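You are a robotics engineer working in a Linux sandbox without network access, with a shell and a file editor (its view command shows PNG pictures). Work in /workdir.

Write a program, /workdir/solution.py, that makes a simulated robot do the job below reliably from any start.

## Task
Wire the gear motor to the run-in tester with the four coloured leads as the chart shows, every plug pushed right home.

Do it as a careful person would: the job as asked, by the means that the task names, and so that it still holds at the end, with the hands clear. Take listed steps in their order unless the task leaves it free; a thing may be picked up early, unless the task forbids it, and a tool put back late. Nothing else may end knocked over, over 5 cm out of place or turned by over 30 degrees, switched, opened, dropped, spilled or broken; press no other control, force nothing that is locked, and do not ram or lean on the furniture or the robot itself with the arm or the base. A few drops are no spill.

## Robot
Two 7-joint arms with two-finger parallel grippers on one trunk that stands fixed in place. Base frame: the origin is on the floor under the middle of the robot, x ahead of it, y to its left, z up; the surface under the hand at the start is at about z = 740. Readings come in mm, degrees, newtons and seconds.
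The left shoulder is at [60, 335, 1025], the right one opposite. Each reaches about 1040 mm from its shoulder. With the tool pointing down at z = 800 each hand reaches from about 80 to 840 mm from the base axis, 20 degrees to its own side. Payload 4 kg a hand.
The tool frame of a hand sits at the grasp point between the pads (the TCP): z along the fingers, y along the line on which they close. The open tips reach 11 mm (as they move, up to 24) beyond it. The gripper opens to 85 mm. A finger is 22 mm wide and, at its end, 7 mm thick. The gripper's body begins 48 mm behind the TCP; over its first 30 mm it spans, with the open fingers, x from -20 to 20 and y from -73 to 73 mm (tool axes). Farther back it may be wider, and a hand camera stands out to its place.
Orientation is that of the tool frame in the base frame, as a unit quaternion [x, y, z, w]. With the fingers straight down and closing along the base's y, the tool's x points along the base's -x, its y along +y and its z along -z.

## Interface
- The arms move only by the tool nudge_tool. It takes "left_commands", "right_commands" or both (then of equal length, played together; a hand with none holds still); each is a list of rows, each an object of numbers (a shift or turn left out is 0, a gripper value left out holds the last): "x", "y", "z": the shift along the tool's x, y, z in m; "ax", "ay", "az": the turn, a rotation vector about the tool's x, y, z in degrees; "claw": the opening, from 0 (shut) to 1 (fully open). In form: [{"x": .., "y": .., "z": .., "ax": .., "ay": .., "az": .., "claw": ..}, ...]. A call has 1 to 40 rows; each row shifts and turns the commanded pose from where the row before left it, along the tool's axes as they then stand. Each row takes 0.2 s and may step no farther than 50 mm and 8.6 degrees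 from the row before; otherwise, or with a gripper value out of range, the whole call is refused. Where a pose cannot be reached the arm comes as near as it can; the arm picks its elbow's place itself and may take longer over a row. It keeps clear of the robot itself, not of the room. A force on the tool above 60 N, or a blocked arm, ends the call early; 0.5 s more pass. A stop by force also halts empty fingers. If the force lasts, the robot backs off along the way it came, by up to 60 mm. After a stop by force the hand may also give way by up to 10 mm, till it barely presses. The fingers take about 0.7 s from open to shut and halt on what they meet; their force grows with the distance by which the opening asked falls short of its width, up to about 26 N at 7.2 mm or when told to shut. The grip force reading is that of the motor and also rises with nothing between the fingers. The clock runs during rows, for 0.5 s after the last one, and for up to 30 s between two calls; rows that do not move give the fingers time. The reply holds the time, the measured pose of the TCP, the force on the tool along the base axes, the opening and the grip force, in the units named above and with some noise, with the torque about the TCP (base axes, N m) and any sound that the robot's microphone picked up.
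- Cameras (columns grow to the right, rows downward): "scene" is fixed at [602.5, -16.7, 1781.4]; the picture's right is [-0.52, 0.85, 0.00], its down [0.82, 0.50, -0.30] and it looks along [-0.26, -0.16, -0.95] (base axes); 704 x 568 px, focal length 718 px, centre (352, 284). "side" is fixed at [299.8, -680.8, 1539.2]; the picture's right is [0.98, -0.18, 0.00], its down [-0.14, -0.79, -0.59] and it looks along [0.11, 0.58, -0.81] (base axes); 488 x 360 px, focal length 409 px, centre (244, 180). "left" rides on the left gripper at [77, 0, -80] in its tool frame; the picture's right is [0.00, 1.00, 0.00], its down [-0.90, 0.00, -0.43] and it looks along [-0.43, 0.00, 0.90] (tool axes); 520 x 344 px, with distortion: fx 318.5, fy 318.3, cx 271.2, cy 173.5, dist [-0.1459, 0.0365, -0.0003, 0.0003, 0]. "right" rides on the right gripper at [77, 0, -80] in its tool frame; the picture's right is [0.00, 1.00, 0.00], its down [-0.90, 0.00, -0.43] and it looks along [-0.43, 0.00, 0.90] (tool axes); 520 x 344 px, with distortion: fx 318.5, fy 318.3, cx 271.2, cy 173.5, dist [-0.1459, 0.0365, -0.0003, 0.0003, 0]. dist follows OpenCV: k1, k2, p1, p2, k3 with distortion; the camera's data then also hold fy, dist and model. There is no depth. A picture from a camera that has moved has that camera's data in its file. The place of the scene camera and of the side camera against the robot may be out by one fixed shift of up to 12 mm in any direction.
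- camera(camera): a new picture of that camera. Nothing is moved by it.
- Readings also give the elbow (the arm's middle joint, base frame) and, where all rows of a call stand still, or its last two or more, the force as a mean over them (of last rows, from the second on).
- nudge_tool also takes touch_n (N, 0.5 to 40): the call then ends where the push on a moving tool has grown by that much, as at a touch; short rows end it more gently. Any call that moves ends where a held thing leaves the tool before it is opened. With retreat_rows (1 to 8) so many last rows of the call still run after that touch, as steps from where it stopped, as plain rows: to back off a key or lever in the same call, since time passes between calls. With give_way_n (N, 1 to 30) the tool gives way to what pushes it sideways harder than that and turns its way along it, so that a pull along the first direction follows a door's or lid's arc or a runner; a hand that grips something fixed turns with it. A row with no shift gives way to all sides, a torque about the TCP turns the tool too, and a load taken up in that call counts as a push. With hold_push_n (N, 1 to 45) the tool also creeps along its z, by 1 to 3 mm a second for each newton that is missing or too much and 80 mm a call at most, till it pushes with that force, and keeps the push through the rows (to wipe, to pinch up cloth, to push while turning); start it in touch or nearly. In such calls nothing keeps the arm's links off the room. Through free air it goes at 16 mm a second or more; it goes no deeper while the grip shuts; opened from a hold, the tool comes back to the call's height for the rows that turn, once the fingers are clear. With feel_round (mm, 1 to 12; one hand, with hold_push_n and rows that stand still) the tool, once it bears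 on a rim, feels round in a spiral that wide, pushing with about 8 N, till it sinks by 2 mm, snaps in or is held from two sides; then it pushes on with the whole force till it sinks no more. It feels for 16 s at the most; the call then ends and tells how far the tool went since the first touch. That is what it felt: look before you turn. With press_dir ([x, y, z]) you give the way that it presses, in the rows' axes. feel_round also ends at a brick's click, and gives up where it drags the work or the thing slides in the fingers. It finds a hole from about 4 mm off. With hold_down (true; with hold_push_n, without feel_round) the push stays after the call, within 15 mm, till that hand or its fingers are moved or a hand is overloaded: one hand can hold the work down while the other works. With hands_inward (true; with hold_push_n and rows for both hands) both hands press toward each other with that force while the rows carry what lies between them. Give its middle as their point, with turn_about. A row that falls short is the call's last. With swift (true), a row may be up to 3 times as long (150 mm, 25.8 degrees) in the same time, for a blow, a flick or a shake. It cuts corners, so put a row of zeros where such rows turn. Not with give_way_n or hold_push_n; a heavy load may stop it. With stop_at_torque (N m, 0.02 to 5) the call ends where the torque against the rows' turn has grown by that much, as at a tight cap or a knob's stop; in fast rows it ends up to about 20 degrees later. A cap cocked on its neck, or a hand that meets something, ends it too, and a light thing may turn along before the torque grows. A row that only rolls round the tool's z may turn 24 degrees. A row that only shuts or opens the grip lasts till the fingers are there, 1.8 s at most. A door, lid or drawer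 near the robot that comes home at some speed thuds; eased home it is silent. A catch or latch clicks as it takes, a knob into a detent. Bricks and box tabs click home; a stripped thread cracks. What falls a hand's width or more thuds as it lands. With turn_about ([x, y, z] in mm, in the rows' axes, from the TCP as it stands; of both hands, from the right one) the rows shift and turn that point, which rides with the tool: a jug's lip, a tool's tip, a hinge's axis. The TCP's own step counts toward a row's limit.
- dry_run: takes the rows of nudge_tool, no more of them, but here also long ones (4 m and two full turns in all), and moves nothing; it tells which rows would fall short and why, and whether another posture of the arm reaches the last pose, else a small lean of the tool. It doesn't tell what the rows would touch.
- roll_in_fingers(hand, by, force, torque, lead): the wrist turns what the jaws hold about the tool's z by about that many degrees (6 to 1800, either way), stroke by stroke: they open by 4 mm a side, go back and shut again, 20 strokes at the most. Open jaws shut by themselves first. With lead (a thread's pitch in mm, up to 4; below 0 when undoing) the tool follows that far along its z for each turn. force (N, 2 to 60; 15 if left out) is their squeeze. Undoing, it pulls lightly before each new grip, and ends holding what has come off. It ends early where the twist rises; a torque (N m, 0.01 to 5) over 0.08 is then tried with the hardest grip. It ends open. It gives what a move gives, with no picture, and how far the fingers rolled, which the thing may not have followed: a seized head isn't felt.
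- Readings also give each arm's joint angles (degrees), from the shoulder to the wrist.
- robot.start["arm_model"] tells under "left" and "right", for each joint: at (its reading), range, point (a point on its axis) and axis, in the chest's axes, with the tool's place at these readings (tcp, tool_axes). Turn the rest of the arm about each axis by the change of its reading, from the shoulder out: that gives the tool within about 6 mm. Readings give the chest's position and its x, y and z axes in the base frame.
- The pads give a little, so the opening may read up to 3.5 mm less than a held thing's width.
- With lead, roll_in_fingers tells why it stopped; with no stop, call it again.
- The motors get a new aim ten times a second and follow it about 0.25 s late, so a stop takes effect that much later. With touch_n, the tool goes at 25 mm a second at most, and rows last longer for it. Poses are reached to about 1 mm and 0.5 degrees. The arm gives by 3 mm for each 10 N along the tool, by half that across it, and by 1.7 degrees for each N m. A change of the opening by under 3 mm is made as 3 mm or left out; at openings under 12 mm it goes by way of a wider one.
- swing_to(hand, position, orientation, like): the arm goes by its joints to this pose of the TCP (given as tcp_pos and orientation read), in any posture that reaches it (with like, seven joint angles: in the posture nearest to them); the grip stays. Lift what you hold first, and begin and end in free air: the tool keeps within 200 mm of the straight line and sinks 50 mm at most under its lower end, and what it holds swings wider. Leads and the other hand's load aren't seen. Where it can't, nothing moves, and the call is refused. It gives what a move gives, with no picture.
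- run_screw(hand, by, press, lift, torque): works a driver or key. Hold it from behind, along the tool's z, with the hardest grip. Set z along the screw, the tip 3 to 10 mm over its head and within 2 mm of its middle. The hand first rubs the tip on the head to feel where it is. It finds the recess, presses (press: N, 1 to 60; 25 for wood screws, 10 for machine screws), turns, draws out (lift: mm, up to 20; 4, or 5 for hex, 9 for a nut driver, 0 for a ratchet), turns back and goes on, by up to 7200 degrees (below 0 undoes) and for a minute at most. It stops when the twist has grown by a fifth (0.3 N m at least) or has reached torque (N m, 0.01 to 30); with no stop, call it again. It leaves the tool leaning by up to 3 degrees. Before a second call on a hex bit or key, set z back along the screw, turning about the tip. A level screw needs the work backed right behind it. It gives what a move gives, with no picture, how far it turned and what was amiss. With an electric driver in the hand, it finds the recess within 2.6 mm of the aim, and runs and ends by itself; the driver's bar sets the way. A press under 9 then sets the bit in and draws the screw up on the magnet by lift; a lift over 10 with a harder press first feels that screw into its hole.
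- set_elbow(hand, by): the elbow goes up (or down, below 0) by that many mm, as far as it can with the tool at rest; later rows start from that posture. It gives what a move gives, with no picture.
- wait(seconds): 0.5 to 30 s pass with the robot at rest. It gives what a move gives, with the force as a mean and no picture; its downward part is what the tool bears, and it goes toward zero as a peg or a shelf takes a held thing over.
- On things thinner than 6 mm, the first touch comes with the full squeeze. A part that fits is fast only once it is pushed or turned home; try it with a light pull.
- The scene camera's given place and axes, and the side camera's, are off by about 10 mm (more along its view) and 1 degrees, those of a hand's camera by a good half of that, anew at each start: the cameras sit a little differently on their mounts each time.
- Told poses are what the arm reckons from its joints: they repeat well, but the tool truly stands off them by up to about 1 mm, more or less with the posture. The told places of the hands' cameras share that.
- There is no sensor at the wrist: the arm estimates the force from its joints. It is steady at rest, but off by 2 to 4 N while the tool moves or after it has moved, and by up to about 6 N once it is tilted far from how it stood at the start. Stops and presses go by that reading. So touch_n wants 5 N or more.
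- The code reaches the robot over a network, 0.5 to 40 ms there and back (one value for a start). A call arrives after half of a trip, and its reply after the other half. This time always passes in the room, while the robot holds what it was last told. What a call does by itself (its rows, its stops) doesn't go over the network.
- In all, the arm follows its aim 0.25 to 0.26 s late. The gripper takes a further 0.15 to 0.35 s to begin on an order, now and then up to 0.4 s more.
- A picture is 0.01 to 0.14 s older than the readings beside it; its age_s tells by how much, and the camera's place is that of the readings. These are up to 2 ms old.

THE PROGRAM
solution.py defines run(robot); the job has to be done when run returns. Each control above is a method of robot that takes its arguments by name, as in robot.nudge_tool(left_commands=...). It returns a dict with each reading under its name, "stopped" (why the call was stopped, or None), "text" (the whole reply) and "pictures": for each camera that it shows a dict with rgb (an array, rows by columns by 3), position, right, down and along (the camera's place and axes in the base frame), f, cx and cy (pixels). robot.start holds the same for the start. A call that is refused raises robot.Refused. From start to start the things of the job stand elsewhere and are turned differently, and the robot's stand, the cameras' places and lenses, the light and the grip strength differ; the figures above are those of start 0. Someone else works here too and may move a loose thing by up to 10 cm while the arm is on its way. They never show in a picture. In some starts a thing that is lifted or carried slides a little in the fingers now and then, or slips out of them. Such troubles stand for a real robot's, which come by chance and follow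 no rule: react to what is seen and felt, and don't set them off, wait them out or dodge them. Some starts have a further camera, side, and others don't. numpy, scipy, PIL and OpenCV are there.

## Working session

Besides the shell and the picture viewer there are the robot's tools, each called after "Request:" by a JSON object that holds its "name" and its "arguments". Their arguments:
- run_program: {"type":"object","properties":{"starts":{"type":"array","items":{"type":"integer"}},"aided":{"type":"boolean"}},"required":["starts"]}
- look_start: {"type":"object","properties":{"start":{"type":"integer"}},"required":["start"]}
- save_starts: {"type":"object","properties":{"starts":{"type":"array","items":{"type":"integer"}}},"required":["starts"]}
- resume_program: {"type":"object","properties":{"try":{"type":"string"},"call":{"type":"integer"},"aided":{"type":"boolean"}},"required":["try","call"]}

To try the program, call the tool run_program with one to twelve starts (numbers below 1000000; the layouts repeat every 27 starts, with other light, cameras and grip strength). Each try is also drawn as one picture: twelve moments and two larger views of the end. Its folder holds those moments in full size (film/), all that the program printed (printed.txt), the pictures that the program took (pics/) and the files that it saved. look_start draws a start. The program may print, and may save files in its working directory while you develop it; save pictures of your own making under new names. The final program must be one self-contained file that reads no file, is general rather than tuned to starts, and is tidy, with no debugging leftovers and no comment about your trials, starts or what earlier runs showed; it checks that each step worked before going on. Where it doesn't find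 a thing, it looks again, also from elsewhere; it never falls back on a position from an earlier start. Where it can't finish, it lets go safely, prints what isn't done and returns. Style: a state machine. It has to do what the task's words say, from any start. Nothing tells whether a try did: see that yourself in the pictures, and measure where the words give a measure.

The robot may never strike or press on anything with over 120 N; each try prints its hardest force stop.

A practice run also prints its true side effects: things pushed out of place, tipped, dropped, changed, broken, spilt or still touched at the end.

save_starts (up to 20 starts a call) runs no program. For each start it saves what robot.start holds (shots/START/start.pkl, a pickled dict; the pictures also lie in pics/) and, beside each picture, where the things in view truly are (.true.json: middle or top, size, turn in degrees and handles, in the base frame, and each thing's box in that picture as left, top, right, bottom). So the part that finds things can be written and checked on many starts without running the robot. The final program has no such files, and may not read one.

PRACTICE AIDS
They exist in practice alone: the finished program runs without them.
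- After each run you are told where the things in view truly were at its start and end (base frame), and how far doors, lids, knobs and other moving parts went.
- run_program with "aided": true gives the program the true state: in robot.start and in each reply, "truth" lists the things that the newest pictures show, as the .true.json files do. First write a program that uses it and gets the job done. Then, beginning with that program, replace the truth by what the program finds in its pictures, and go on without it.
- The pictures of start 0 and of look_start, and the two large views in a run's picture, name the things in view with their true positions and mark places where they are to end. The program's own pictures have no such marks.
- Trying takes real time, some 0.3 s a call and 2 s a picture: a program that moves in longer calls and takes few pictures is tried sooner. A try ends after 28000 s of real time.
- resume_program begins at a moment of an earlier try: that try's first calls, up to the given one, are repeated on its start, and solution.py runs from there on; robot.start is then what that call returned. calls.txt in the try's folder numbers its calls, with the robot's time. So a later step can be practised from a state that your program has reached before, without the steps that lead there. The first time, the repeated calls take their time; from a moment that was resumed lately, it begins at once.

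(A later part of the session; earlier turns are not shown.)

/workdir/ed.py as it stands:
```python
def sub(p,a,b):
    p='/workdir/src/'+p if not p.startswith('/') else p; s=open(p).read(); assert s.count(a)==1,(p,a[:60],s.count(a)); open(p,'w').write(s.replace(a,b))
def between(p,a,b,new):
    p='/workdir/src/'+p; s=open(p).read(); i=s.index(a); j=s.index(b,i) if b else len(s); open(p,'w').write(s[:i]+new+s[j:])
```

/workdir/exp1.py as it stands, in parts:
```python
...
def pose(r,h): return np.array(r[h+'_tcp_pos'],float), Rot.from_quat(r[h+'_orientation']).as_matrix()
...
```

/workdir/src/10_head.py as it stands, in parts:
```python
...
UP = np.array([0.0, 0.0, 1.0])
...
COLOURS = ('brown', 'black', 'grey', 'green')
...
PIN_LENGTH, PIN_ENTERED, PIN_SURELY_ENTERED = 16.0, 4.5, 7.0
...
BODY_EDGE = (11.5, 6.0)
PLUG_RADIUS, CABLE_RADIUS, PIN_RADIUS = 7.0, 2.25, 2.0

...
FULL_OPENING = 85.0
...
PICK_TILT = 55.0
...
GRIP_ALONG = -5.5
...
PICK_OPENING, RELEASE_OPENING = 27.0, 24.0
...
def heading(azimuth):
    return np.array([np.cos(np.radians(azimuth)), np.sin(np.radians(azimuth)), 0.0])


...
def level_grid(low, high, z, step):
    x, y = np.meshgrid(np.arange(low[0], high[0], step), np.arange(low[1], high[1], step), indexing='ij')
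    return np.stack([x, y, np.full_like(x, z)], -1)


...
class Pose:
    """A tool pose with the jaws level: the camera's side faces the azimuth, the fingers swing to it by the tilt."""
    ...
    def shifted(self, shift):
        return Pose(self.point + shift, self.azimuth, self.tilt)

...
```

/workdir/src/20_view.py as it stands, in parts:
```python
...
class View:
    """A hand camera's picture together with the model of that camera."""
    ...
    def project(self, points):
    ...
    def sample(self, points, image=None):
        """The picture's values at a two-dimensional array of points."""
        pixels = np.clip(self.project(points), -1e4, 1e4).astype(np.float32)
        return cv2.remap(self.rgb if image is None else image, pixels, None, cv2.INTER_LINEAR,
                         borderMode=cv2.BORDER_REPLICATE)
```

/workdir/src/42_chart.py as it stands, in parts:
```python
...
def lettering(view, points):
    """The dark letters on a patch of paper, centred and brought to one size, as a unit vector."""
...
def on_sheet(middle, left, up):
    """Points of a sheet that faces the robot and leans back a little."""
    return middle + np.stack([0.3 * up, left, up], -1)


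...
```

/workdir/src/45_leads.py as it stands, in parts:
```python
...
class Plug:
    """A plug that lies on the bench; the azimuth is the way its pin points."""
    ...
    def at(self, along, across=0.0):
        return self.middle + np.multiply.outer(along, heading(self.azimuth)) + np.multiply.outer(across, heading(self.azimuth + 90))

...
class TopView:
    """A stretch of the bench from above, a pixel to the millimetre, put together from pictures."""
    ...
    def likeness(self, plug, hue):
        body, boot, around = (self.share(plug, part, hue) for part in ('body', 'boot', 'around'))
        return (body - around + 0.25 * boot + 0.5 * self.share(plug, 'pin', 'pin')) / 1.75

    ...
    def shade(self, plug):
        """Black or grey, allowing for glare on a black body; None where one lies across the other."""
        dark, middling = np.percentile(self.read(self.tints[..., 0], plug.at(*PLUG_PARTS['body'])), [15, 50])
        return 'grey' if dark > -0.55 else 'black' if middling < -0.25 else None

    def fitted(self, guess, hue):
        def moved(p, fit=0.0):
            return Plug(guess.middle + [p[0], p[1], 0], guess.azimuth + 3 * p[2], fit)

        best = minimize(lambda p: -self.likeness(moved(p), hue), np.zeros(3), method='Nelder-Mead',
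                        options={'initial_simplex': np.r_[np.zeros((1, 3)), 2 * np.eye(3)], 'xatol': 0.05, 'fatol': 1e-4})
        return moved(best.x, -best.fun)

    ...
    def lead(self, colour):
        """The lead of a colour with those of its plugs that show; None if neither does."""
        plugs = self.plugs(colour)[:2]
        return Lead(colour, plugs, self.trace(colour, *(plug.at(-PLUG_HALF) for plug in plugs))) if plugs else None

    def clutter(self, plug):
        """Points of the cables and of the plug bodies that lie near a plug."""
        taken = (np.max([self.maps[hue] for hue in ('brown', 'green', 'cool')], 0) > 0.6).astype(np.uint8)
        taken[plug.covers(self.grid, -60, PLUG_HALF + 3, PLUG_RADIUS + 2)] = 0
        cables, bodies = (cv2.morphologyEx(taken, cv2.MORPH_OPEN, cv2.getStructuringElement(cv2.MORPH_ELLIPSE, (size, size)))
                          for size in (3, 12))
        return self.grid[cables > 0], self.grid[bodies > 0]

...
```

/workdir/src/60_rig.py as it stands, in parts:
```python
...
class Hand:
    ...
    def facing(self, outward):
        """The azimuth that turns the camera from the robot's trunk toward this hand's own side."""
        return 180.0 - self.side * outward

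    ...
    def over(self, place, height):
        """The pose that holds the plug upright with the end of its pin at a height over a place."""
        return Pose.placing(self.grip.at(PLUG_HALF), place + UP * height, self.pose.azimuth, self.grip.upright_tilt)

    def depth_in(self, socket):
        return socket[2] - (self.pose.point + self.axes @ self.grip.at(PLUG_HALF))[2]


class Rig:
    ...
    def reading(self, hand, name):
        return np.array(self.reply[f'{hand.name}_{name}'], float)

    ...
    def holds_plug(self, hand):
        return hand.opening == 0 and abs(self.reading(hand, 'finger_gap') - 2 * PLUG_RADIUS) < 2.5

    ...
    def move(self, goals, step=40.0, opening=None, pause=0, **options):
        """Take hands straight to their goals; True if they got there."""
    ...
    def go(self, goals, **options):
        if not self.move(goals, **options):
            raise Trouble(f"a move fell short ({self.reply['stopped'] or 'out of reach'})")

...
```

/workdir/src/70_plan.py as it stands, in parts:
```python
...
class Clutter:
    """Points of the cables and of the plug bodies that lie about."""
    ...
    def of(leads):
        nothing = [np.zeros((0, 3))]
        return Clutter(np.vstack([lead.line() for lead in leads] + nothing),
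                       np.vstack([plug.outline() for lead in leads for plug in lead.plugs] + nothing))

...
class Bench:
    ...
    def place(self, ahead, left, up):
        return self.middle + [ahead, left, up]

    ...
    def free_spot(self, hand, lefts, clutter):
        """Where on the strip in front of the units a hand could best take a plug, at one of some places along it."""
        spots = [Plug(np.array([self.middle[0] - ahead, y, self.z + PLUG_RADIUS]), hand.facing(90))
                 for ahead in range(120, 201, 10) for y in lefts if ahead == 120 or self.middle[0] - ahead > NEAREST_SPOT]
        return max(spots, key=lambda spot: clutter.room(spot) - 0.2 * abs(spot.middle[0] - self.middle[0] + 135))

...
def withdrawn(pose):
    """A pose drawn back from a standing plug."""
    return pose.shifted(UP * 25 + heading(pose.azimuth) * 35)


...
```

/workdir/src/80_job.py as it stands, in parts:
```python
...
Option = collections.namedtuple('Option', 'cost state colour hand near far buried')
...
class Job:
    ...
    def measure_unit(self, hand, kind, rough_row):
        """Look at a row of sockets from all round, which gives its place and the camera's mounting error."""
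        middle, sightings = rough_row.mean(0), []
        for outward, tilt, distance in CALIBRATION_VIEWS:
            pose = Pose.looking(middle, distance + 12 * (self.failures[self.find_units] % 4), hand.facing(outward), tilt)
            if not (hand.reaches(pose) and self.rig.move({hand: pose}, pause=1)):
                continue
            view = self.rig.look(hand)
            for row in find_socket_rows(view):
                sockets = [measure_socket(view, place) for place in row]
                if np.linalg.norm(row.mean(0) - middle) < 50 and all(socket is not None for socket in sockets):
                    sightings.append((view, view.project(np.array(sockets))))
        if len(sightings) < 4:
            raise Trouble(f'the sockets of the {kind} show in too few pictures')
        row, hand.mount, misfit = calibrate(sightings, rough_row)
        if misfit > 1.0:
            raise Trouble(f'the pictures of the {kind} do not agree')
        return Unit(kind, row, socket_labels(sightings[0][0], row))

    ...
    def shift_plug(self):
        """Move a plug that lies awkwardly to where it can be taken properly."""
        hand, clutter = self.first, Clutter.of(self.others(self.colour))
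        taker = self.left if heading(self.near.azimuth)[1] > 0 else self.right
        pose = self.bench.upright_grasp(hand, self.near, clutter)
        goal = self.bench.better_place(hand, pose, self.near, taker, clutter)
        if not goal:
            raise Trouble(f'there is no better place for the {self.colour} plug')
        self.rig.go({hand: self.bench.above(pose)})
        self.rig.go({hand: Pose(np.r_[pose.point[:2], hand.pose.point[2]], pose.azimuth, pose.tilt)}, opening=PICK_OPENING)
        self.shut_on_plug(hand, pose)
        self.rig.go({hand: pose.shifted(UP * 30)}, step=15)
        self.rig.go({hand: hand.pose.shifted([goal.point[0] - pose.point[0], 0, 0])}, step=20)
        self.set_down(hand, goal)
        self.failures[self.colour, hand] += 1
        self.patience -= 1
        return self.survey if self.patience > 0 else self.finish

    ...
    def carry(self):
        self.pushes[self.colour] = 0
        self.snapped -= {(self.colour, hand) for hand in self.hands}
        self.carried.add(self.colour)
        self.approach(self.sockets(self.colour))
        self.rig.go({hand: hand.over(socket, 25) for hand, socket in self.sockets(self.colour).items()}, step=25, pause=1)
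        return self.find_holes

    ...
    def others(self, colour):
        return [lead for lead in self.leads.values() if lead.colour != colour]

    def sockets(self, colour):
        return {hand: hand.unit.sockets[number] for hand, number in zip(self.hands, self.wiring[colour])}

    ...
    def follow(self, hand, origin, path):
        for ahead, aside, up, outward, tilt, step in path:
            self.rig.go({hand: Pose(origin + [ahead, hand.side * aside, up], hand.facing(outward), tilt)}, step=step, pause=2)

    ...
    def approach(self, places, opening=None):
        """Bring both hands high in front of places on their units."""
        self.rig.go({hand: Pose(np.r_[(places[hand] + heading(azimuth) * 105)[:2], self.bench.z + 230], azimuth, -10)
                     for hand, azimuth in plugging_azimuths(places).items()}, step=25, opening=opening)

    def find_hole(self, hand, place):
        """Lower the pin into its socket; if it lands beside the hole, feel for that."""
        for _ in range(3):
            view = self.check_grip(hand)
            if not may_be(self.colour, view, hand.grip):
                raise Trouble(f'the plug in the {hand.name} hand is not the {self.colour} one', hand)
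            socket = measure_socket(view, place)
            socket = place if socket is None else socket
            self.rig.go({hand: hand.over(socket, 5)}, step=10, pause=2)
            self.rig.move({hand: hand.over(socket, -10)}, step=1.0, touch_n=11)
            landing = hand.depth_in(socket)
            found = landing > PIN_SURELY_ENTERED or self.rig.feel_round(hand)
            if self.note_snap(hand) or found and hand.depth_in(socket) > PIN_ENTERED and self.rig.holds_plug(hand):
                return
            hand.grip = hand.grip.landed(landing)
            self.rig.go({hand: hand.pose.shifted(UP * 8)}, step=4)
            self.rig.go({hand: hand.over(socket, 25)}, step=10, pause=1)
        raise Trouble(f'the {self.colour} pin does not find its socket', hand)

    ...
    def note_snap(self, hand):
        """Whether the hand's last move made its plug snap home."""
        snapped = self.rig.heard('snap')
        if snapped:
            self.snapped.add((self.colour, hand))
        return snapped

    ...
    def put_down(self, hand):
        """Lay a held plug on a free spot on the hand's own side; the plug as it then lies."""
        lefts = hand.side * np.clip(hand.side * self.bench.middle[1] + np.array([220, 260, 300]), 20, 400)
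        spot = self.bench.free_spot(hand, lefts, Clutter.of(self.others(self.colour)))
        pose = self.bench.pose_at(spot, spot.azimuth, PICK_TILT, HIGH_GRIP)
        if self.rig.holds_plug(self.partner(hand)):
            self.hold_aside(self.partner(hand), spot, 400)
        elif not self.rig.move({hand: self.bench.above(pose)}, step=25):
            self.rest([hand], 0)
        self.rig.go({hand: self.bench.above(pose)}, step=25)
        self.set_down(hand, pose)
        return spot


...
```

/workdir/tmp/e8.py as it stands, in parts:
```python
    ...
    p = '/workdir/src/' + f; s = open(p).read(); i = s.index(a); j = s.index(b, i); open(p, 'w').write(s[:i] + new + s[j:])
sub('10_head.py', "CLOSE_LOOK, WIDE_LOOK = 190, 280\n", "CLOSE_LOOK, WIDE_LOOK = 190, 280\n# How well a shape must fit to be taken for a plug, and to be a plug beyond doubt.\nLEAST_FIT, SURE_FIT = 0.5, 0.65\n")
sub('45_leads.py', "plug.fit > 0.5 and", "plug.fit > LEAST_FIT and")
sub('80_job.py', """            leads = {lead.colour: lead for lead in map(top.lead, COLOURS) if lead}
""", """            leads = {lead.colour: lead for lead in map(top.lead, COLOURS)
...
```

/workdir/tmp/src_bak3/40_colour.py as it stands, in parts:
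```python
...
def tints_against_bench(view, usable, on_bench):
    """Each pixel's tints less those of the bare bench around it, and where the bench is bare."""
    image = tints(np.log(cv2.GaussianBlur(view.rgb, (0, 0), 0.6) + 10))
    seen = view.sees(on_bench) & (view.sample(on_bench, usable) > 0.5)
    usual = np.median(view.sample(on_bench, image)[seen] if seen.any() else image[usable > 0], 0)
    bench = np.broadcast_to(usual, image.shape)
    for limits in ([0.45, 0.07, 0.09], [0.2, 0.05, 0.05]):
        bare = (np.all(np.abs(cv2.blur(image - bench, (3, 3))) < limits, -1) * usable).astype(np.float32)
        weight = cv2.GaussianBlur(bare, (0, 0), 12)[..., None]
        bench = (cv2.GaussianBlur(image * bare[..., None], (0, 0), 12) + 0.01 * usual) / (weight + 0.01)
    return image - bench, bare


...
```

```bash
cd /workdir && python - <<'EOF'
from ed import *
sub('10_head.py', "PLUG_RADIUS, CABLE_RADIUS, PIN_RADIUS = 7.0, 2.25, 2.0", "PLUG_RADIUS, PIN_RADIUS = 7.0, 2.0")
sub('80_job.py', """            if self.note_snap(hand) or found and hand.depth_in(socket) > PIN_ENTERED and self.rig.holds_plug(hand):
""", """            entered = found and hand.depth_in(socket) > PIN_ENTERED and self.rig.holds_plug(hand)
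            if self.note_snap(hand) or entered:
""")
EOF
awk 'length>120{print FILENAME":"FNR":"$0}' src/*.py
```

```text
src/10_head.py:30:UPRIGHT_TINTS = {'brown': (-1.7, 0.1, -0.27), 'black': (-2.0, -0.37, 0.2), 'grey': (-1.25, -0.25, 0.16), 'green': (-1.6, -0.95, -0.08)}
src/10_head.py:59:CALIBRATION_VIEWS = ((0, 0, 240), (0, -30, 180), (45, -25, 170), (90, 0, 205), (70, 25, 200), (0, 15, 180), (-30, -10, 170))
src/10_head.py:72:HANGING_PATH = ((60, 200, 300, 150, 15, 25), (45, 20, 500, 205, 65, 25), (45, -35, 575, 215, 70, 4), (45, 20, 510, 205, 65, 12),
src/35_bench.py:41:            cv2.fillConvexPoly(mask, cv2.convexHull(np.clip(view.project(points), -3000, 3000).round().astype(np.int32)), 0)
src/40_colour.py:18:    rough, _ = follow(np.median(view.sample(on_bench, image)[seen] if seen.any() else image[usable > 0], 0), [0.45, 0.07, 0.09])
src/42_chart.py:11:    letters = cv2.GaussianBlur(ndimage.map_coordinates(ink, np.meshgrid(rows, columns, indexing='ij'), order=1), (0, 0), 1)
src/42_chart.py:52:    to_sheet = cv2.findHomography(np.array(list(itertools.product(range(4), (0.0, 1.0))))[:, ::-1], ends.reshape(-1, 3)[:, 1:])[0]
src/42_chart.py:58:        boxes.append(lettering(view, on_sheet(middle, *np.moveaxis(cv2.perspectiveTransform(box, to_sheet) - middle[1:], -1, 0))))
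src/42_chart.py:73:            return {colour: [column[row] for column in columns] for colour, row in zip(COLOURS, (brown, black, grey, green))}
src/45_leads.py:11:        return self.middle + np.multiply.outer(along, heading(self.azimuth)) + np.multiply.outer(across, heading(self.azimuth + 90))
src/45_leads.py:18:        return Plug(self.at(GRIP_ALONG + 0.06 * abs(yaw)) - heading(self.azimuth + yaw) * GRIP_ALONG, self.azimuth + yaw)
src/45_leads.py:97:                        options={'initial_simplex': np.r_[np.zeros((1, 3)), 2 * np.eye(3)], 'xatol': 0.05, 'fatol': 1e-4})
src/45_leads.py:111:            if (plug.fit > LEAST_FIT and self.share(plug, 'pin', 'pin') > 0.15 and (hue != 'cool' or self.shade(plug) == colour)
src/45_leads.py:122:        first, second, length = (np.concatenate([np.broadcast_to(link[k], link[0].shape).ravel() for link in links]) for k in range(3))
src/45_leads.py:142:        cables, bodies = (cv2.morphologyEx(taken, cv2.MORPH_OPEN, cv2.getStructuringElement(cv2.MORPH_ELLIPSE, (size, size)))
src/50_grip.py:42:NOMINAL_GRIP = Grip(lowest_corner(PICK_TILT) - Grip(np.zeros(3), PICK_TILT).at(GRIP_ALONG, LOW_GRIP - PLUG_RADIUS), PICK_TILT)
src/50_grip.py:54:    return (np.minimum(red, green) - blue - 0.6 * np.maximum(np.abs(red - 1.1 * green) - 0.15 * green, 0)).astype(np.float32)
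src/60_rig.py:71:        return View(self.robot.camera(camera=hand.name)['pictures'][hand.name], self.reading(hand, 'tcp_pos'), hand.mount)
src/60_rig.py:132:        self.reply = self.robot.nudge_tool(**{f'{hand.name}_commands': [{'claw': opening / FULL_OPENING}] for hand in hands})
src/70_plan.py:59:        return Pose(np.array([min(x, self.middle[0] - 110), y, np.clip(z, self.z + 240, self.z + 320)]), pose.azimuth, np.clip(pose.tilt, -5, 30))
src/70_plan.py:81:        poses = [Pose.looking(plug.middle, nearest + more, azimuth, tilt) for more in range(0, 181, 15) for tilt in (30, 42, 15)]
src/70_plan.py:87:                 for ahead in range(120, 201, 10) for y in lefts if ahead == 120 or self.middle[0] - ahead > NEAREST_SPOT]
src/70_plan.py:98:        places = level_grid(self.place(-190, -400, 0), self.place(-109, 401, 0), self.z + PLUG_RADIUS, 20).reshape(-1, 3)
src/80_job.py:33:            self.rig.go({hand: Pose.looking([x, y + hand.side * 170, TABLE_Z + 100], 330, 180, -5) for hand in self.hands}, pause=1)
src/80_job.py:41:        aside = {hand: Pose(np.array([380, rows[hand][:, 1].mean() + hand.side * 220, TABLE_Z + 310]), 180, 0) for hand in self.hands}
src/80_job.py:53:            pose = Pose.looking(middle, distance + 12 * (self.failures[self.find_units] % 4), hand.facing(outward), tilt)
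src/80_job.py:124:                yield Option(cost + 350 - hand.side * near.middle[1] / 10, self.shift_plug, lead.colour, hand, near, None, buried)
src/80_job.py:137:        self.rig.go({hand: Pose(np.r_[pose.point[:2], hand.pose.point[2]], pose.azimuth, pose.tilt)}, opening=PICK_OPENING)
src/80_job.py:148:        return self.take_second if self.far else self.pull_free if self.buried or self.failures[self.colour] > 1 else self.draw_out
src/80_job.py:158:        self.far = self.bench.free_spot(second, hand.side * np.array([-60, -30, 0]), Clutter.of(self.others(self.colour)))
src/80_job.py:175:        self.rig.go({hand: hand.over(socket, 25) for hand, socket in self.sockets(self.colour).items()}, step=25, pause=1)
src/80_job.py:203:        self.rig.go({hand: withdrawn(seated_pose(middle + UP * 10, hand.pose.azimuth)) for hand, middle in middles.items()}, pause=1)
src/80_job.py:307:        return TopView(shots, self.bench.units, self.bench.place(-290, -560, 0), self.bench.place(60, 560, 0), self.bench.z + 5)
src/80_job.py:366:            self.rig.go({hand: Pose(origin + [ahead, hand.side * aside, up], hand.facing(outward), tilt)}, step=step, pause=2)
src/80_job.py:434:        self.rig.move({hand: withdrawn(hand.pose) if hand.pose.point[2] > self.bench.z + 70 else hand.pose.shifted(UP * 25)
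```

```bash
cd /workdir && cat > tmp/e9.py <<'EOF'
import sys; sys.path.insert(0, '/workdir')
from ed import *
sub('10_head.py', "(-2.0, -0.37, 0.2), 'grey'", "(-2.0, -0.37, 0.2),\n                 'grey'")
sub('10_head.py', "(90, 0, 205), (70, 25, 200)", "(90, 0, 205),\n                     (70, 25, 200)")
sub('10_head.py', "(45, -35, 575, 215, 70, 4), (45, 20, 510, 205, 65, 12),\n                (45, 160", "(45, -35, 575, 215, 70, 4),\n                (45, 20, 510, 205, 65, 12), (45, 160")
sub('35_bench.py', "            cv2.fillConvexPoly(mask, cv2.convexHull(np.clip(view.project(points), -3000, 3000).round().astype(np.int32)), 0)",
"            pixels = np.clip(view.project(points), -3000, 3000).round().astype(np.int32)\n            cv2.fillConvexPoly(mask, cv2.convexHull(pixels), 0)")
sub('40_colour.py', "    rough, _ = follow(np.median(view.sample(on_bench, image)[seen] if seen.any() else image[usable > 0], 0), [0.45, 0.07, 0.09])",
"    usual = np.median(view.sample(on_bench, image)[seen] if seen.any() else image[usable > 0], 0)\n    rough, _ = follow(usual, [0.45, 0.07, 0.09])")
sub('42_chart.py', "    letters = cv2.GaussianBlur(ndimage.map_coordinates(ink, np.meshgrid(rows, columns, indexing='ij'), order=1), (0, 0), 1)",
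"    letters = ndimage.map_coordinates(ink, np.meshgrid(rows, columns, indexing='ij'), order=1)\n    letters = cv2.GaussianBlur(letters, (0, 0), 1)")
sub('42_chart.py', "    to_sheet = cv2.findHomography(np.array(list(itertools.product(range(4), (0.0, 1.0))))[:, ::-1], ends.reshape(-1, 3)[:, 1:])[0]",
"    on_chart = np.array([(end, row) for row in range(4) for end in (0, 1)], float)\n    to_sheet = cv2.findHomography(on_chart, ends.reshape(-1, 3)[:, 1:])[0]")
sub('42_chart.py', "        boxes.append(lettering(view, on_sheet(middle, *np.moveaxis(cv2.perspectiveTransform(box, to_sheet) - middle[1:], -1, 0))))",
"        left, up = np.moveaxis(cv2.perspectiveTransform(box, to_sheet) - middle[1:], -1, 0)\n        boxes.append(lettering(view, on_sheet(middle, left, up)))")
sub('42_chart.py', "for column in columns] for colour, row in zip(COLOURS", "for column in columns]\n                    for colour, row in zip(COLOURS")
sub('45_leads.py', "        return self.middle + np.multiply.outer(along, heading(self.azimuth)) + np.multiply.outer(across, heading(self.azimuth + 90))",
"        return (self.middle + np.multiply.outer(along, heading(self.azimuth))\n                + np.multiply.outer(across, heading(self.azimuth + 90)))")
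sub('45_leads.py', "        return Plug(self.at(GRIP_ALONG + 0.06 * abs(yaw)) - heading(self.azimuth + yaw) * GRIP_ALONG, self.azimuth + yaw)",
"        pivot = self.at(GRIP_ALONG + 0.06 * abs(yaw))\n        return Plug(pivot - heading(self.azimuth + yaw) * GRIP_ALONG, self.azimuth + yaw)")
sub('45_leads.py', """        best = minimize(lambda p: -self.likeness(moved(p), hue), np.zeros(3), method='Nelder-Mead',
                        options={'initial_simplex': np.r_[np.zeros((1, 3)), 2 * np.eye(3)], 'xatol': 0.05, 'fatol': 1e-4})""",
"""        simplex = np.r_[np.zeros((1, 3)), 2 * np.eye(3)]
        best = minimize(lambda p: -self.likeness(moved(p), hue), np.zeros(3), method='Nelder-Mead',
                        options={'initial_simplex': simplex, 'xatol': 0.05, 'fatol': 1e-4})""")
sub('45_leads.py', "> 0.15 and (hue != 'cool' or self.shade(plug) == colour)\n", "> 0.15\n                    and (hue != 'cool' or self.shade(plug) == colour)\n")
sub('45_leads.py', "for link in links]) for k in range(3))", "for link in links])\n                                 for k in range(3))")
sub('45_leads.py', """        cables, bodies = (cv2.morphologyEx(taken, cv2.MORPH_OPEN, cv2.getStructuringElement(cv2.MORPH_ELLIPSE, (size, size)))
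                          for size in (3, 12))""", """        discs = (cv2.getStructuringElement(cv2.MORPH_ELLIPSE, (size, size)) for size in (3, 12))
        cables, bodies = (cv2.morphologyEx(taken, cv2.MORPH_OPEN, disc) for disc in discs)""")
sub('50_grip.py', "LOW_GRIP - PLUG_RADIUS), PICK_TILT)", "LOW_GRIP - PLUG_RADIUS),\n                    PICK_TILT)")
sub('50_grip.py', "    return (np.minimum(red, green) - blue - 0.6 * np.maximum(np.abs(red - 1.1 * green) - 0.15 * green, 0)).astype(np.float32)",
"    off_hue = np.maximum(np.abs(red - 1.1 * green) - 0.15 * green, 0)\n    return (np.minimum(red, green) - blue - 0.6 * off_hue).astype(np.float32)")
sub('60_rig.py', "        return View(self.robot.camera(camera=hand.name)['pictures'][hand.name], self.reading(hand, 'tcp_pos'), hand.mount)",
"        picture = self.robot.camera(camera=hand.name)['pictures'][hand.name]\n        return View(picture, self.reading(hand, 'tcp_pos'), hand.mount)")
sub('60_rig.py', "        self.reply = self.robot.nudge_tool(**{f'{hand.name}_commands': [{'claw': opening / FULL_OPENING}] for hand in hands})",
"        rows = [{'claw': opening / FULL_OPENING}]\n        self.reply = self.robot.nudge_tool(**{f'{hand.name}_commands': rows for hand in hands})")
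sub('70_plan.py', "        return Pose(np.array([min(x, self.middle[0] - 110), y, np.clip(z, self.z + 240, self.z + 320)]), pose.azimuth, np.clip(pose.tilt, -5, 30))",
"        point = np.array([min(x, self.middle[0] - 110), y, np.clip(z, self.z + 240, self.z + 320)])\n        return Pose(point, pose.azimuth, np.clip(pose.tilt, -5, 30))")
sub('70_plan.py', "azimuth, tilt) for more in range(0, 181, 15)", "azimuth, tilt)\n                 for more in range(0, 181, 15)")
sub('70_plan.py', "for y in lefts if ahead == 120", "for y in lefts\n                 if ahead == 120")
sub('70_plan.py', """        places = level_grid(self.place(-190, -400, 0), self.place(-109, 401, 0), self.z + PLUG_RADIUS, 20).reshape(-1, 3)
        spots = sorted((Plug(place, azimuth) for place in places), key=merit, reverse=True)""",
"""        places = level_grid(self.place(-190, -400, 0), self.place(-109, 401, 0), self.z + PLUG_RADIUS, 20)
        spots = sorted((Plug(place, azimuth) for place in places.reshape(-1, 3)), key=merit, reverse=True)""")
J = '80_job.py'
sub(J, "330, 180, -5) for hand in self.hands}, pause=1)", "330, 180, -5)\n                         for hand in self.hands}, pause=1)")
sub(J, "TABLE_Z + 310]), 180, 0) for hand in self.hands}", "TABLE_Z + 310]), 180, 0)\n                 for hand in self.hands}")
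sub(J, """        middle, sightings = rough_row.mean(0), []
""", """        middle, sightings = rough_row.mean(0), []
        farther = 12 * (self.failures[self.find_units] % 4)
""")
sub(J, "distance + 12 * (self.failures[self.find_units] % 4), hand", "distance + farther, hand")
sub(J, "                yield Option(cost + 350 - hand.side * near.middle[1] / 10, self.shift_plug, lead.colour, hand, near, None, buried)",
"                cost += 350 - hand.side * near.middle[1] / 10\n                yield Option(cost, self.shift_plug, lead.colour, hand, near, None, buried)")
sub(J, "        self.rig.go({hand: Pose(np.r_[pose.point[:2], hand.pose.point[2]], pose.azimuth, pose.tilt)}, opening=PICK_OPENING)",
"        self.rig.go({hand: pose.shifted(UP * (hand.pose.point[2] - pose.point[2]))}, opening=PICK_OPENING)")
sub(J, "        return self.take_second if self.far else self.pull_free if self.buried or self.failures[self.colour] > 1 else self.draw_out",
"        if self.far:\n            return self.take_second\n        return self.pull_free if self.buried or self.failures[self.colour] > 1 else self.draw_out")
sub(J, "        self.far = self.bench.free_spot(second, hand.side * np.array([-60, -30, 0]), Clutter.of(self.others(self.colour)))",
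"        self.far = self.bench.free_spot(second, hand.side * np.array([-60, -30, 0]), self.clutter())")
sub(J, "hand, clutter = self.first, Clutter.of(self.others(self.colour))", "hand, clutter = self.first, self.clutter()")
sub(J, "lefts, Clutter.of(self.others(self.colour)))", "lefts, self.clutter())")
sub(J, "    def sockets(self, colour):", "    def clutter(self):\n        return Clutter.of(self.others(self.colour))\n\n    def sockets(self, colour):")
sub(J, """        self.approach(self.sockets(self.colour))
        self.rig.go({hand: hand.over(socket, 25) for hand, socket in self.sockets(self.colour).items()}, step=25, pause=1)""",
"""        sockets = self.sockets(self.colour)
        self.approach(sockets)
        self.rig.go({hand: hand.over(socket, 25) for hand, socket in sockets.items()}, step=25, pause=1)""")
sub(J, "hand.pose.azimuth)) for hand, middle in middles.items()}, pause=1)", "hand.pose.azimuth))\n                     for hand, middle in middles.items()}, pause=1)")
sub(J, "        return TopView(shots, self.bench.units, self.bench.place(-290, -560, 0), self.bench.place(60, 560, 0), self.bench.z + 5)",
"        low, high = self.bench.place(-290, -560, 0), self.bench.place(60, 560, 0)\n        return TopView(shots, self.bench.units, low, high, self.bench.z + 5)")
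sub(J, "            self.rig.go({hand: Pose(origin + [ahead, hand.side * aside, up], hand.facing(outward), tilt)}, step=step, pause=2)",
"            pose = Pose(origin + [ahead, hand.side * aside, up], hand.facing(outward), tilt)\n            self.rig.go({hand: pose}, step=step, pause=2)")
sub(J, """        self.rig.move({hand: withdrawn(hand.pose) if hand.pose.point[2] > self.bench.z + 70 else hand.pose.shifted(UP * 25)
                       for hand in hands}, step=15, pause=1)""",
"""        low = [hand for hand in hands if hand.pose.point[2] < self.bench.z + 70]
        self.rig.move({hand: hand.pose.shifted(UP * 25) if hand in low else withdrawn(hand.pose) for hand in hands},
                      step=15, pause=1)""")
EOF
python tmp/e9.py && ./mk.sh && awk 'length>120{print FILENAME":"FNR":"$0}' src/*.py; python t_plan.py '030_*' 2>&1 | tail -14 | cut -c1-200
```

```text
0 030_108:3 brown:r grey:r green:l black:l
1 030_109:3 green:l:HANG brown:l grey:r:HANG black:l
5 030_113:3 brown:r black:r:HANG:BURIED grey:r:HANG green:l:HANG
7 030_115:3 brown:l black:r grey:l green:l
9 030_117:3 black:l green:r brown:l grey:r:SHIFT
11 030_119:3 grey:l green:r brown:l black:l
12 030_120:3 grey:l black:l green:l brown:l
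16 030_124:3 brown:r green:r black:r grey:l
17 030_125:3 black:l grey:r brown:l green:l
18 030_126:3 brown:l black:l grey:r green:l
19 030_127:3 grey:l black:r brown:l green:l
21 030_129:3 black:r brown:l green:l grey:r:HANG
```

Request:
{"name": "run_program", "arguments": {"starts": [216,217,218,219,220,221,222,223,224,225,226,237]}}

```text
start 216: the program ran to its end; ended at 390 s after 333 calls; force stops 0; side effects: none; picture: runs/036_start216/film.png
truly, at the start (base frame, mm): brown test lead middle [365.0, -110.0, 743.0]; brown test plug middle [377.0, 160.0, 747.0], turned -37.0 degrees; brown test plug middle [375.0, -381.0, 747.0], turned 110.0 degrees; black test lead middle [283.0, -146.0, 743.0]; black test plug middle [276.0, 127.0, 747.0], turned 87.0 degrees; black test plug middle [293.0, -419.0, 747.0], turned 97.0 degrees; grey test lead middle [365.0, 56.0, 743.0]; grey test plug middle [308.0, 321.0, 747.0], turned 76.0 degrees; grey test plug middle [404.0, -209.0, 747.0], turned 27.0 degrees; green test lead middle [298.0, -63.0, 743.0]; green test plug middle [298.0, 210.0, 747.0], turned 80.0 degrees; green test plug middle [297.0, -336.0, 747.0], turned 94.0 degrees; wiring chart middle [741.0, -103.0, 873.0], turned -72.0 degrees
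truly, at the end (base frame, mm): brown test lead middle [553.0, -12.0, 931.0]; brown test plug middle [479.0, 132.0, 822.0], turned 0.0 degrees; brown test plug middle [491.0, -168.0, 880.0], turned -179.0 degrees; black test lead middle [535.0, -69.0, 945.0]; black test plug middle [479.0, 94.0, 822.0], turned 0.0 degrees; black test plug middle [491.0, -244.0, 880.0], turned -180.0 degrees; grey test lead middle [560.0, -67.0, 938.0]; grey test plug middle [479.0, 56.0, 822.0], turned -1.0 degrees; grey test plug middle [491.0, -206.0, 880.0], turned -180.0 degrees; green test lead middle [510.0, -118.0, 889.0]; green test plug middle [479.0, 18.0, 822.0], turned 0.0 degrees; green test plug middle [491.0, -282.0, 880.0], turned 171.0 degrees
All four leads are wired as the chart shows.
 | wired 4 t 390.3

start 217: the program ran to its end; ended at 430 s after 345 calls; force stops 0; side effects: none; picture: runs/036_start217/film.png
truly, at the start (base frame, mm): brown test lead middle [364.0, 37.0, 743.0]; brown test plug middle [381.0, 309.0, 747.0], turned 1.0 degrees; brown test plug middle [347.0, -234.0, 747.0], turned 96.0 degrees; black test lead middle [378.0, -180.0, 743.0]; black test plug middle [386.0, 91.0, 747.0], turned 88.0 degrees; black test plug middle [367.0, -453.0, 747.0], turned 98.0 degrees; grey test lead middle [400.0, -91.0, 744.0]; grey test plug middle [429.0, 180.0, 747.0], turned 29.0 degrees; grey test plug middle [357.0, -359.0, 749.0], turned 174.0 degrees; green test lead middle [375.0, -191.0, 745.0]; green test plug middle [335.0, 74.0, 747.0], turned 36.0 degrees; green test plug middle [437.0, -454.0, 747.0], turned 123.0 degrees; wiring chart middle [726.0, -98.0, 873.0], turned -78.0 degrees
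truly, at the end (base frame, mm): brown test lead middle [558.0, -14.0, 920.0]; brown test plug middle [479.0, 132.0, 822.0], turned -1.0 degrees; brown test plug middle [491.0, -168.0, 880.0], turned -180.0 degrees; black test lead middle [543.0, -68.0, 937.0]; black test plug middle [479.0, 94.0, 822.0], turned 0.0 degrees; black test plug middle [491.0, -244.0, 880.0], turned 179.0 degrees; grey test lead middle [560.0, -55.0, 922.0]; grey test plug middle [479.0, 56.0, 822.0], turned 90.0 degrees; grey test plug middle [491.0, -206.0, 880.0], turned -180.0 degrees; green test lead middle [557.0, -125.0, 926.0]; green test plug middle [479.0, 18.0, 822.0], turned 0.0 degrees; green test plug middle [491.0, -282.0, 880.0], turned 170.0 degrees
All four leads are wired as the chart shows.
draw_out:green draw_out:grey | wired 4 t 429.6

start 218: the program ran to its end; ended at 413 s after 334 calls; force stops 0; side effects: none; picture: runs/036_start218/film.png
truly, at the start (base frame, mm): brown test lead middle [404.0, -39.0, 743.0]; brown test plug middle [443.0, 231.0, 747.0], turned 53.0 degrees; brown test plug middle [366.0, -310.0, 747.0], turned -98.0 degrees; black test lead middle [331.0, -50.0, 743.0]; black test plug middle [372.0, 219.0, 747.0], turned 73.0 degrees; black test plug middle [289.0, -320.0, 747.0], turned 86.0 degrees; grey test lead middle [431.0, 37.0, 743.0]; grey test plug middle [468.0, 308.0, 747.0], turned 77.0 degrees; grey test plug middle [390.0, -234.0, 747.0], turned 76.0 degrees; green test lead middle [366.0, -176.0, 743.0]; green test plug middle [344.0, 95.0, 747.0], turned 52.0 degrees; green test plug middle [390.0, -448.0, 747.0], turned 77.0 degrees; wiring chart middle [706.0, -84.0, 873.0], turned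 -89.0 degrees
truly, at the end (base frame, mm): brown test lead middle [558.0, -16.0, 919.0]; brown test plug middle [479.0, 132.0, 822.0], turned 0.0 degrees; brown test plug middle [491.0, -168.0, 880.0], turned -180.0 degrees; black test lead middle [531.0, -67.0, 949.0]; black test plug middle [479.0, 94.0, 822.0], turned -1.0 degrees; black test plug middle [491.0, -244.0, 880.0], turned -180.0 degrees; grey test lead middle [564.0, -71.0, 924.0]; grey test plug middle [479.0, 56.0, 822.0], turned -1.0 degrees; grey test plug middle [491.0, -206.0, 880.0], turned -180.0 degrees; green test lead middle [507.0, -121.0, 898.0]; green test plug middle [479.0, 18.0, 822.0], turned 0.0 degrees; green test plug middle [491.0, -282.0, 880.0], turned 170.0 degrees
All four leads are wired as the chart shows.
draw_out:brown | wired 4 t 412.8

start 219: the program ran to its end; ended at 468 s after 379 calls; force stops 0; side effects: none; picture: runs/036_start219/film.png
truly, at the start (base frame, mm): brown test lead middle [366.0, 42.0, 743.0]; brown test plug middle [365.0, 314.0, 747.0], turned 75.0 degrees; brown test plug middle [366.0, -232.0, 747.0], turned 95.0 degrees; black test lead middle [347.0, -135.0, 743.0]; black test plug middle [345.0, 138.0, 747.0], turned 75.0 degrees; black test plug middle [349.0, -408.0, 747.0], turned 96.0 degrees; grey test lead middle [408.0, 12.0, 745.0]; grey test plug middle [411.0, 284.0, 747.0], turned 71.0 degrees; grey test plug middle [399.0, -259.0, 747.0], turned -65.0 degrees; green test lead middle [411.0, -62.0, 743.0]; green test plug middle [434.0, 207.0, 747.0], turned 84.0 degrees; green test plug middle [380.0, -332.0, 747.0], turned 68.0 degrees; wiring chart middle [753.0, -105.0, 873.0], turned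 -82.0 degrees
truly, at the end (base frame, mm): brown test lead middle [561.0, 37.0, 916.0]; brown test plug middle [479.0, 182.0, 822.0], turned 0.0 degrees; brown test plug middle [491.0, -118.0, 880.0], turned -179.0 degrees; black test lead middle [545.0, -19.0, 933.0]; black test plug middle [479.0, 144.0, 822.0], turned 0.0 degrees; black test plug middle [491.0, -194.0, 880.0], turned -180.0 degrees; grey test lead middle [559.0, -19.0, 938.0]; grey test plug middle [479.0, 106.0, 822.0], turned -1.0 degrees; grey test plug middle [491.0, -156.0, 880.0], turned 179.0 degrees; green test lead middle [523.0, -49.0, 916.0]; green test plug middle [479.0, 68.0, 822.0], turned 90.0 degrees; green test plug middle [491.0, -232.0, 880.0], turned -179.0 degrees
Trouble: the brown plug does not lie free
Trouble: the brown plug does not lie free
All four leads are wired as the chart shows.
[108s] [122s] draw_out:brown draw_out:green | wired 4 t 467.6

start 220: the program ran to its end; ended at 435 s after 336 calls; force stops 0; side effects: none; picture: runs/036_start220/film.png
truly, at the start (base frame, mm): brown test lead middle [375.0, 15.0, 744.0]; brown test plug middle [371.0, 283.0, 747.0], turned 83.0 degrees; brown test plug middle [297.0, -237.0, 747.0], turned 46.0 degrees; black test lead middle [369.0, -193.0, 743.0]; black test plug middle [401.0, 75.0, 747.0], turned 85.0 degrees; black test plug middle [311.0, -460.0, 747.0], turned 83.0 degrees; grey test lead middle [350.0, 44.0, 743.0]; grey test plug middle [285.0, 309.0, 747.0], turned 112.0 degrees; grey test plug middle [400.0, -223.0, 747.0], turned -43.0 degrees; green test lead middle [423.0, -123.0, 743.0]; green test plug middle [432.0, 150.0, 747.0], turned 75.0 degrees; green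 test plug middle [411.0, -396.0, 747.0], turned 93.0 degrees; wiring chart middle [738.0, -82.0, 873.0], turned -100.0 degrees
truly, at the end (base frame, mm): brown test lead middle [555.0, -25.0, 930.0]; brown test plug middle [479.0, 132.0, 822.0], turned 0.0 degrees; brown test plug middle [491.0, -168.0, 880.0], turned 180.0 degrees; black test lead middle [544.0, -69.0, 936.0]; black test plug middle [479.0, 94.0, 822.0], turned 0.0 degrees; black test plug middle [491.0, -244.0, 880.0], turned -180.0 degrees; grey test lead middle [562.0, -59.0, 923.0]; grey test plug middle [479.0, 56.0, 822.0], turned 0.0 degrees; grey test plug middle [491.0, -206.0, 880.0], turned -179.0 degrees; green test lead middle [519.0, -104.0, 897.0]; green test plug middle [479.0, 18.0, 822.0], turned 90.0 degrees; green test plug middle [491.0, -282.0, 880.0], turned 172.0 degrees
All four leads are wired as the chart shows.
draw_out:green | wired 4 t 434.8

start 221: the program ran to its end; ended at 500 s after 357 calls; force stops 0; side effects: none; picture: runs/036_start221/film.png
truly, at the start (base frame, mm): brown test lead middle [259.0, -34.0, 743.0]; brown test plug middle [272.0, 239.0, 747.0], turned 72.0 degrees; brown test plug middle [246.0, -306.0, 747.0], turned 92.0 degrees; black test lead middle [327.0, -24.0, 744.0]; black test plug middle [347.0, 247.0, 747.0], turned 92.0 degrees; black test plug middle [336.0, -291.0, 747.0], turned -26.0 degrees; grey test lead middle [346.0, -125.0, 744.0]; grey test plug middle [302.0, 136.0, 747.0], turned -66.0 degrees; grey test plug middle [329.0, -391.0, 747.0], turned 150.0 degrees; green test lead middle [328.0, -150.0, 743.0]; green test plug middle [288.0, 113.0, 747.0], turned 52.0 degrees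; green test plug middle [368.0, -412.0, 747.0], turned 64.0 degrees; wiring chart middle [688.0, -200.0, 873.0], turned -101.0 degrees
truly, at the end (base frame, mm): brown test lead middle [510.0, -77.0, 910.0]; brown test plug middle [429.0, 82.0, 822.0], turned 0.0 degrees; brown test plug middle [441.0, -218.0, 880.0], turned 165.0 degrees; black test lead middle [499.0, -124.0, 916.0]; black test plug middle [429.0, 44.0, 822.0], turned 90.0 degrees; black test plug middle [441.0, -294.0, 880.0], turned 150.0 degrees; grey test lead middle [516.0, -113.0, 899.0]; grey test plug middle [429.0, 6.0, 822.0], turned -10.0 degrees; grey test plug middle [441.0, -256.0, 880.0], turned 156.0 degrees; green test lead middle [503.0, -168.0, 932.0]; green test plug middle [429.0, -32.0, 822.0], turned 0.0 degrees; green test plug middle [441.0, -332.0, 880.0], turned -139.0 degrees; ear defenders middle [755.0, -575.0, 781.0], turned -110.0 degrees
All four leads are wired as the chart shows.
pull_free:black draw_out:black draw_out:green | wired 4 t 500.2

start 222: the program ran to its end; ended at 473 s after 379 calls; force stops 0; side effects: none; picture: runs/036_start222/film.png
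truly, at the start (base frame, mm): brown test lead middle [320.0, -94.0, 743.0]; brown test plug middle [315.0, 179.0, 747.0], turned 77.0 degrees; brown test plug middle [325.0, -367.0, 747.0], turned 96.0 degrees; black test lead middle [228.0, -48.0, 743.0]; black test plug middle [218.0, 225.0, 747.0], turned 78.0 degrees; black test plug middle [239.0, -321.0, 747.0], turned 97.0 degrees; grey test lead middle [373.0, -84.0, 743.0]; grey test plug middle [389.0, 189.0, 747.0], turned 80.0 degrees; grey test plug middle [357.0, -356.0, 747.0], turned 78.0 degrees; green test lead middle [271.0, -92.0, 743.0]; green test plug middle [254.0, 181.0, 747.0], turned 79.0 degrees; green test plug middle [288.0, -364.0, 747.0], turned 98.0 degrees; wiring chart middle [677.0, -160.0, 873.0], turned -76.0 degrees
truly, at the end (base frame, mm): brown test lead middle [508.0, -17.0, 892.0]; brown test plug middle [429.0, 132.0, 822.0], turned 5.0 degrees; brown test plug middle [441.0, -168.0, 880.0], turned -180.0 degrees; black test lead middle [511.0, -70.0, 890.0]; black test plug middle [429.0, 94.0, 822.0], turned 0.0 degrees; black test plug middle [441.0, -244.0, 880.0], turned 160.0 degrees; grey test lead middle [507.0, -62.0, 902.0]; grey test plug middle [429.0, 56.0, 822.0], turned 90.0 degrees; grey test plug middle [441.0, -206.0, 882.0], turned 171.0 degrees; green test lead middle [424.0, -129.0, 885.0]; green test plug middle [429.0, 18.0, 822.0], turned -1.0 degrees; green test plug middle [441.0, -282.0, 880.0], turned 151.0 degrees; ear defenders middle [755.0, -525.0, 781.0], turned -110.0 degrees
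All four leads are wired as the chart shows.
draw_out:grey take_again:grey take_again:grey | wired 4 t 472.7

start 223: the program ran to its end; ended at 379 s after 324 calls; force stops 0; side effects: none; picture: runs/036_start223/film.png
truly, at the start (base frame, mm): brown test lead middle [360.0, 30.0, 743.0]; brown test plug middle [352.0, 303.0, 747.0], turned 85.0 degrees; brown test plug middle [367.0, -243.0, 747.0], turned 96.0 degrees; black test lead middle [271.0, -140.0, 743.0]; black test plug middle [275.0, 133.0, 747.0], turned 82.0 degrees; black test plug middle [260.0, -413.0, 747.0], turned 91.0 degrees; grey test lead middle [294.0, 56.0, 743.0]; grey test plug middle [289.0, 329.0, 747.0], turned 85.0 degrees; grey test plug middle [300.0, -217.0, 747.0], turned 83.0 degrees; green test lead middle [348.0, -100.0, 743.0]; green test plug middle [342.0, 173.0, 747.0], turned 74.0 degrees; green test plug middle [355.0, -373.0, 747.0], turned 96.0 degrees; wiring chart middle [739.0, -140.0, 873.0], turned -96.0 degrees
truly, at the end (base frame, mm): brown test lead middle [556.0, -13.0, 929.0]; brown test plug middle [479.0, 132.0, 822.0], turned 0.0 degrees; brown test plug middle [491.0, -168.0, 880.0], turned 179.0 degrees; black test lead middle [544.0, -67.0, 937.0]; black test plug middle [479.0, 94.0, 822.0], turned 0.0 degrees; black test plug middle [491.0, -244.0, 880.0], turned -180.0 degrees; grey test lead middle [554.0, -69.0, 947.0]; grey test plug middle [479.0, 56.0, 822.0], turned 0.0 degrees; grey test plug middle [491.0, -206.0, 880.0], turned -180.0 degrees; green test lead middle [510.0, -117.0, 889.0]; green test plug middle [479.0, 18.0, 822.0], turned 0.0 degrees; green test plug middle [491.0, -282.0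, 880.0], turned 171.0 degrees
All four leads are wired as the chart shows.
 | wired 4 t 378.9

start 224: the program ran to its end; ended at 455 s after 360 calls; force stops 0; side effects: none; picture: runs/036_start224/film.png
truly, at the start (base frame, mm): brown test lead middle [399.0, -148.0, 744.0]; brown test plug middle [376.0, 120.0, 747.0], turned 73.0 degrees; brown test plug middle [448.0, -416.0, 747.0], turned 61.0 degrees; black test lead middle [319.0, -50.0, 743.0]; black test plug middle [357.0, 221.0, 747.0], turned 68.0 degrees; black test plug middle [281.0, -320.0, 747.0], turned 87.0 degrees; grey test lead middle [408.0, -27.0, 744.0]; grey test plug middle [430.0, 243.0, 747.0], turned -180.0 degrees; grey test plug middle [403.0, -297.0, 747.0], turned -38.0 degrees; green test lead middle [393.0, -146.0, 743.0]; green test plug middle [448.0, 118.0, 747.0], turned 116.0 degrees; green test plug middle [335.0, -412.0, 747.0], turned 17.0 degrees; wiring chart middle [744.0, 53.0, 873.0], turned -90.0 degrees
truly, at the end (base frame, mm): brown test lead middle [558.0, -9.0, 927.0]; brown test plug middle [479.0, 132.0, 822.0], turned 0.0 degrees; brown test plug middle [491.0, -168.0, 880.0], turned 179.0 degrees; black test lead middle [541.0, -68.0, 936.0]; black test plug middle [479.0, 94.0, 822.0], turned 0.0 degrees; black test plug middle [491.0, -244.0, 880.0], turned -180.0 degrees; grey test lead middle [568.0, -71.0, 910.0]; grey test plug middle [479.0, 56.0, 822.0], turned -1.0 degrees; grey test plug middle [492.0, -206.0, 880.0], turned 180.0 degrees; green test lead middle [490.0, -137.0, 872.0]; green test plug middle [479.0, 18.0, 822.0], turned 0.0 degrees; green test plug middle [491.0, -282.0, 880.0], turned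 171.0 degrees
All four leads are wired as the chart shows.
pull_free:green draw_out:green draw_out:brown | wired 4 t 455.2

start 225: the program ran to its end; ended at 426 s after 366 calls; force stops 0; side effects: none; picture: runs/036_start225/film.png
truly, at the start (base frame, mm): brown test lead middle [322.0, -165.0, 743.0]; brown test plug middle [323.0, 108.0, 747.0], turned 75.0 degrees; brown test plug middle [320.0, -438.0, 747.0], turned 95.0 degrees; black test lead middle [226.0, -156.0, 743.0]; black test plug middle [237.0, 116.0, 747.0], turned 73.0 degrees; black test plug middle [215.0, -429.0, 747.0], turned 93.0 degrees; grey test lead middle [373.0, -143.0, 743.0]; grey test plug middle [389.0, 129.0, 747.0], turned 80.0 degrees; grey test plug middle [357.0, -416.0, 747.0], turned 78.0 degrees; green test lead middle [275.0, -182.0, 743.0]; green test plug middle [291.0, 90.0, 747.0], turned 72.0 degrees; green test plug middle [259.0, -455.0, 747.0], turned 92.0 degrees; wiring chart middle [710.0, -90.0, 873.0], turned -107.0 degrees; ear defenders middle [755.0, -625.0, 781.0], turned -110.0 degrees
truly, at the end (base frame, mm): brown test lead middle [509.0, -118.0, 918.0]; brown test plug middle [429.0, 32.0, 822.0], turned -1.0 degrees; brown test plug middle [441.0, -268.0, 880.0], turned 155.0 degrees; black test lead middle [496.0, -167.0, 927.0]; black test plug middle [429.0, -6.0, 822.0], turned 0.0 degrees; black test plug middle [441.0, -344.0, 880.0], turned -138.0 degrees; grey test lead middle [504.0, -145.0, 928.0]; grey test plug middle [429.0, -44.0, 822.0], turned 90.0 degrees; grey test plug middle [441.0, -306.0, 880.0], turned -140.0 degrees; green test lead middle [504.0, -219.0, 932.0]; green test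 plug middle [429.0, -82.0, 822.0], turned 0.0 degrees; green test plug middle [441.0, -382.0, 880.0], turned -150.0 degrees
All four leads are wired as the chart shows.
shift_plug:grey draw_out:grey | wired 4 t 425.6

start 226: the program ran to its end; ended at 462 s after 358 calls; force stops 0; side effects: none; picture: runs/036_start226/film.png
truly, at the start (base frame, mm): brown test lead middle [412.0, -214.0, 743.0]; brown test plug middle [360.0, 51.0, 747.0], turned -73.0 degrees; brown test plug middle [464.0, -480.0, 747.0], turned 158.0 degrees; black test lead middle [280.0, -22.0, 743.0]; black test plug middle [297.0, 251.0, 747.0], turned 72.0 degrees; black test plug middle [263.0, -294.0, 747.0], turned 91.0 degrees; grey test lead middle [390.0, -81.0, 744.0]; grey test plug middle [390.0, 190.0, 747.0], turned 42.0 degrees; grey test plug middle [380.0, -352.0, 747.0], turned 137.0 degrees; green test lead middle [339.0, -31.0, 743.0]; green test plug middle [351.0, 242.0, 747.0], turned 72.0 degrees; green test plug middle [328.0, -304.0, 747.0], turned 92.0 degrees; wiring chart middle [728.0, -83.0, 873.0], turned -79.0 degrees
truly, at the end (base frame, mm): brown test lead middle [559.0, -61.0, 921.0]; brown test plug middle [479.0, 82.0, 822.0], turned -1.0 degrees; brown test plug middle [491.0, -218.0, 880.0], turned 180.0 degrees; black test lead middle [550.0, -122.0, 920.0]; black test plug middle [479.0, 44.0, 822.0], turned 0.0 degrees; black test plug middle [491.0, -294.0, 880.0], turned 170.0 degrees; grey test lead middle [559.0, -132.0, 914.0]; grey test plug middle [479.0, 6.0, 822.0], turned 0.0 degrees; grey test plug middle [491.0, -256.0, 880.0], turned -180.0 degrees; green test lead middle [558.0, -173.0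, 927.0]; green test plug middle [479.0, -32.0, 822.0], turned 0.0 degrees; green test plug middle [491.0, -332.0, 880.0], turned 166.0 degrees
All four leads are wired as the chart shows.
pull_free:grey draw_out:grey draw_out:brown | wired 4 t 461.6

start 237: the program ran to its end; ended at 406 s after 327 calls; force stops 0; side effects: none; picture: runs/036_start237/film.png
truly, at the start (base frame, mm): brown test lead middle [472.0, -27.0, 743.0]; brown test plug middle [468.0, 246.0, 747.0], turned 76.0 degrees; brown test plug middle [477.0, -300.0, 747.0], turned 96.0 degrees; black test lead middle [364.0, -25.0, 743.0]; black test plug middle [366.0, 248.0, 747.0], turned 75.0 degrees; black test plug middle [362.0, -298.0, 747.0], turned 95.0 degrees; grey test lead middle [522.0, -52.0, 743.0]; grey test plug middle [534.0, 221.0, 747.0], turned 81.0 degrees; grey test plug middle [510.0, -325.0, 747.0], turned 79.0 degrees; green test lead middle [428.0, 23.0, 743.0]; green test plug middle [423.0, 296.0, 747.0], turned 77.0 degrees; green test plug middle [433.0, -250.0, 747.0], turned 96.0 degrees
truly, at the end (base frame, mm): brown test lead middle [658.0, 38.0, 922.0]; brown test plug middle [579.0, 182.0, 822.0], turned 1.0 degrees; brown test plug middle [591.0, -118.0, 880.0], turned -180.0 degrees; black test lead middle [651.0, -25.0, 925.0]; black test plug middle [579.0, 144.0, 822.0], turned 0.0 degrees; black test plug middle [591.0, -194.0, 880.0], turned -179.0 degrees; grey test lead middle [658.0, -4.0, 929.0]; grey test plug middle [579.0, 106.0, 822.0], turned 90.0 degrees; grey test plug middle [591.0, -156.0, 880.0], turned -179.0 degrees; green test lead middle [647.0, -63.0, 930.0]; green test plug middle [579.0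, 68.0, 822.0], turned 0.0 degrees; green test plug middle [591.0, -232.0, 880.0], turned 180.0 degrees
All four leads are wired as the chart shows.
draw_out:grey | wired 4 t 405.6
```

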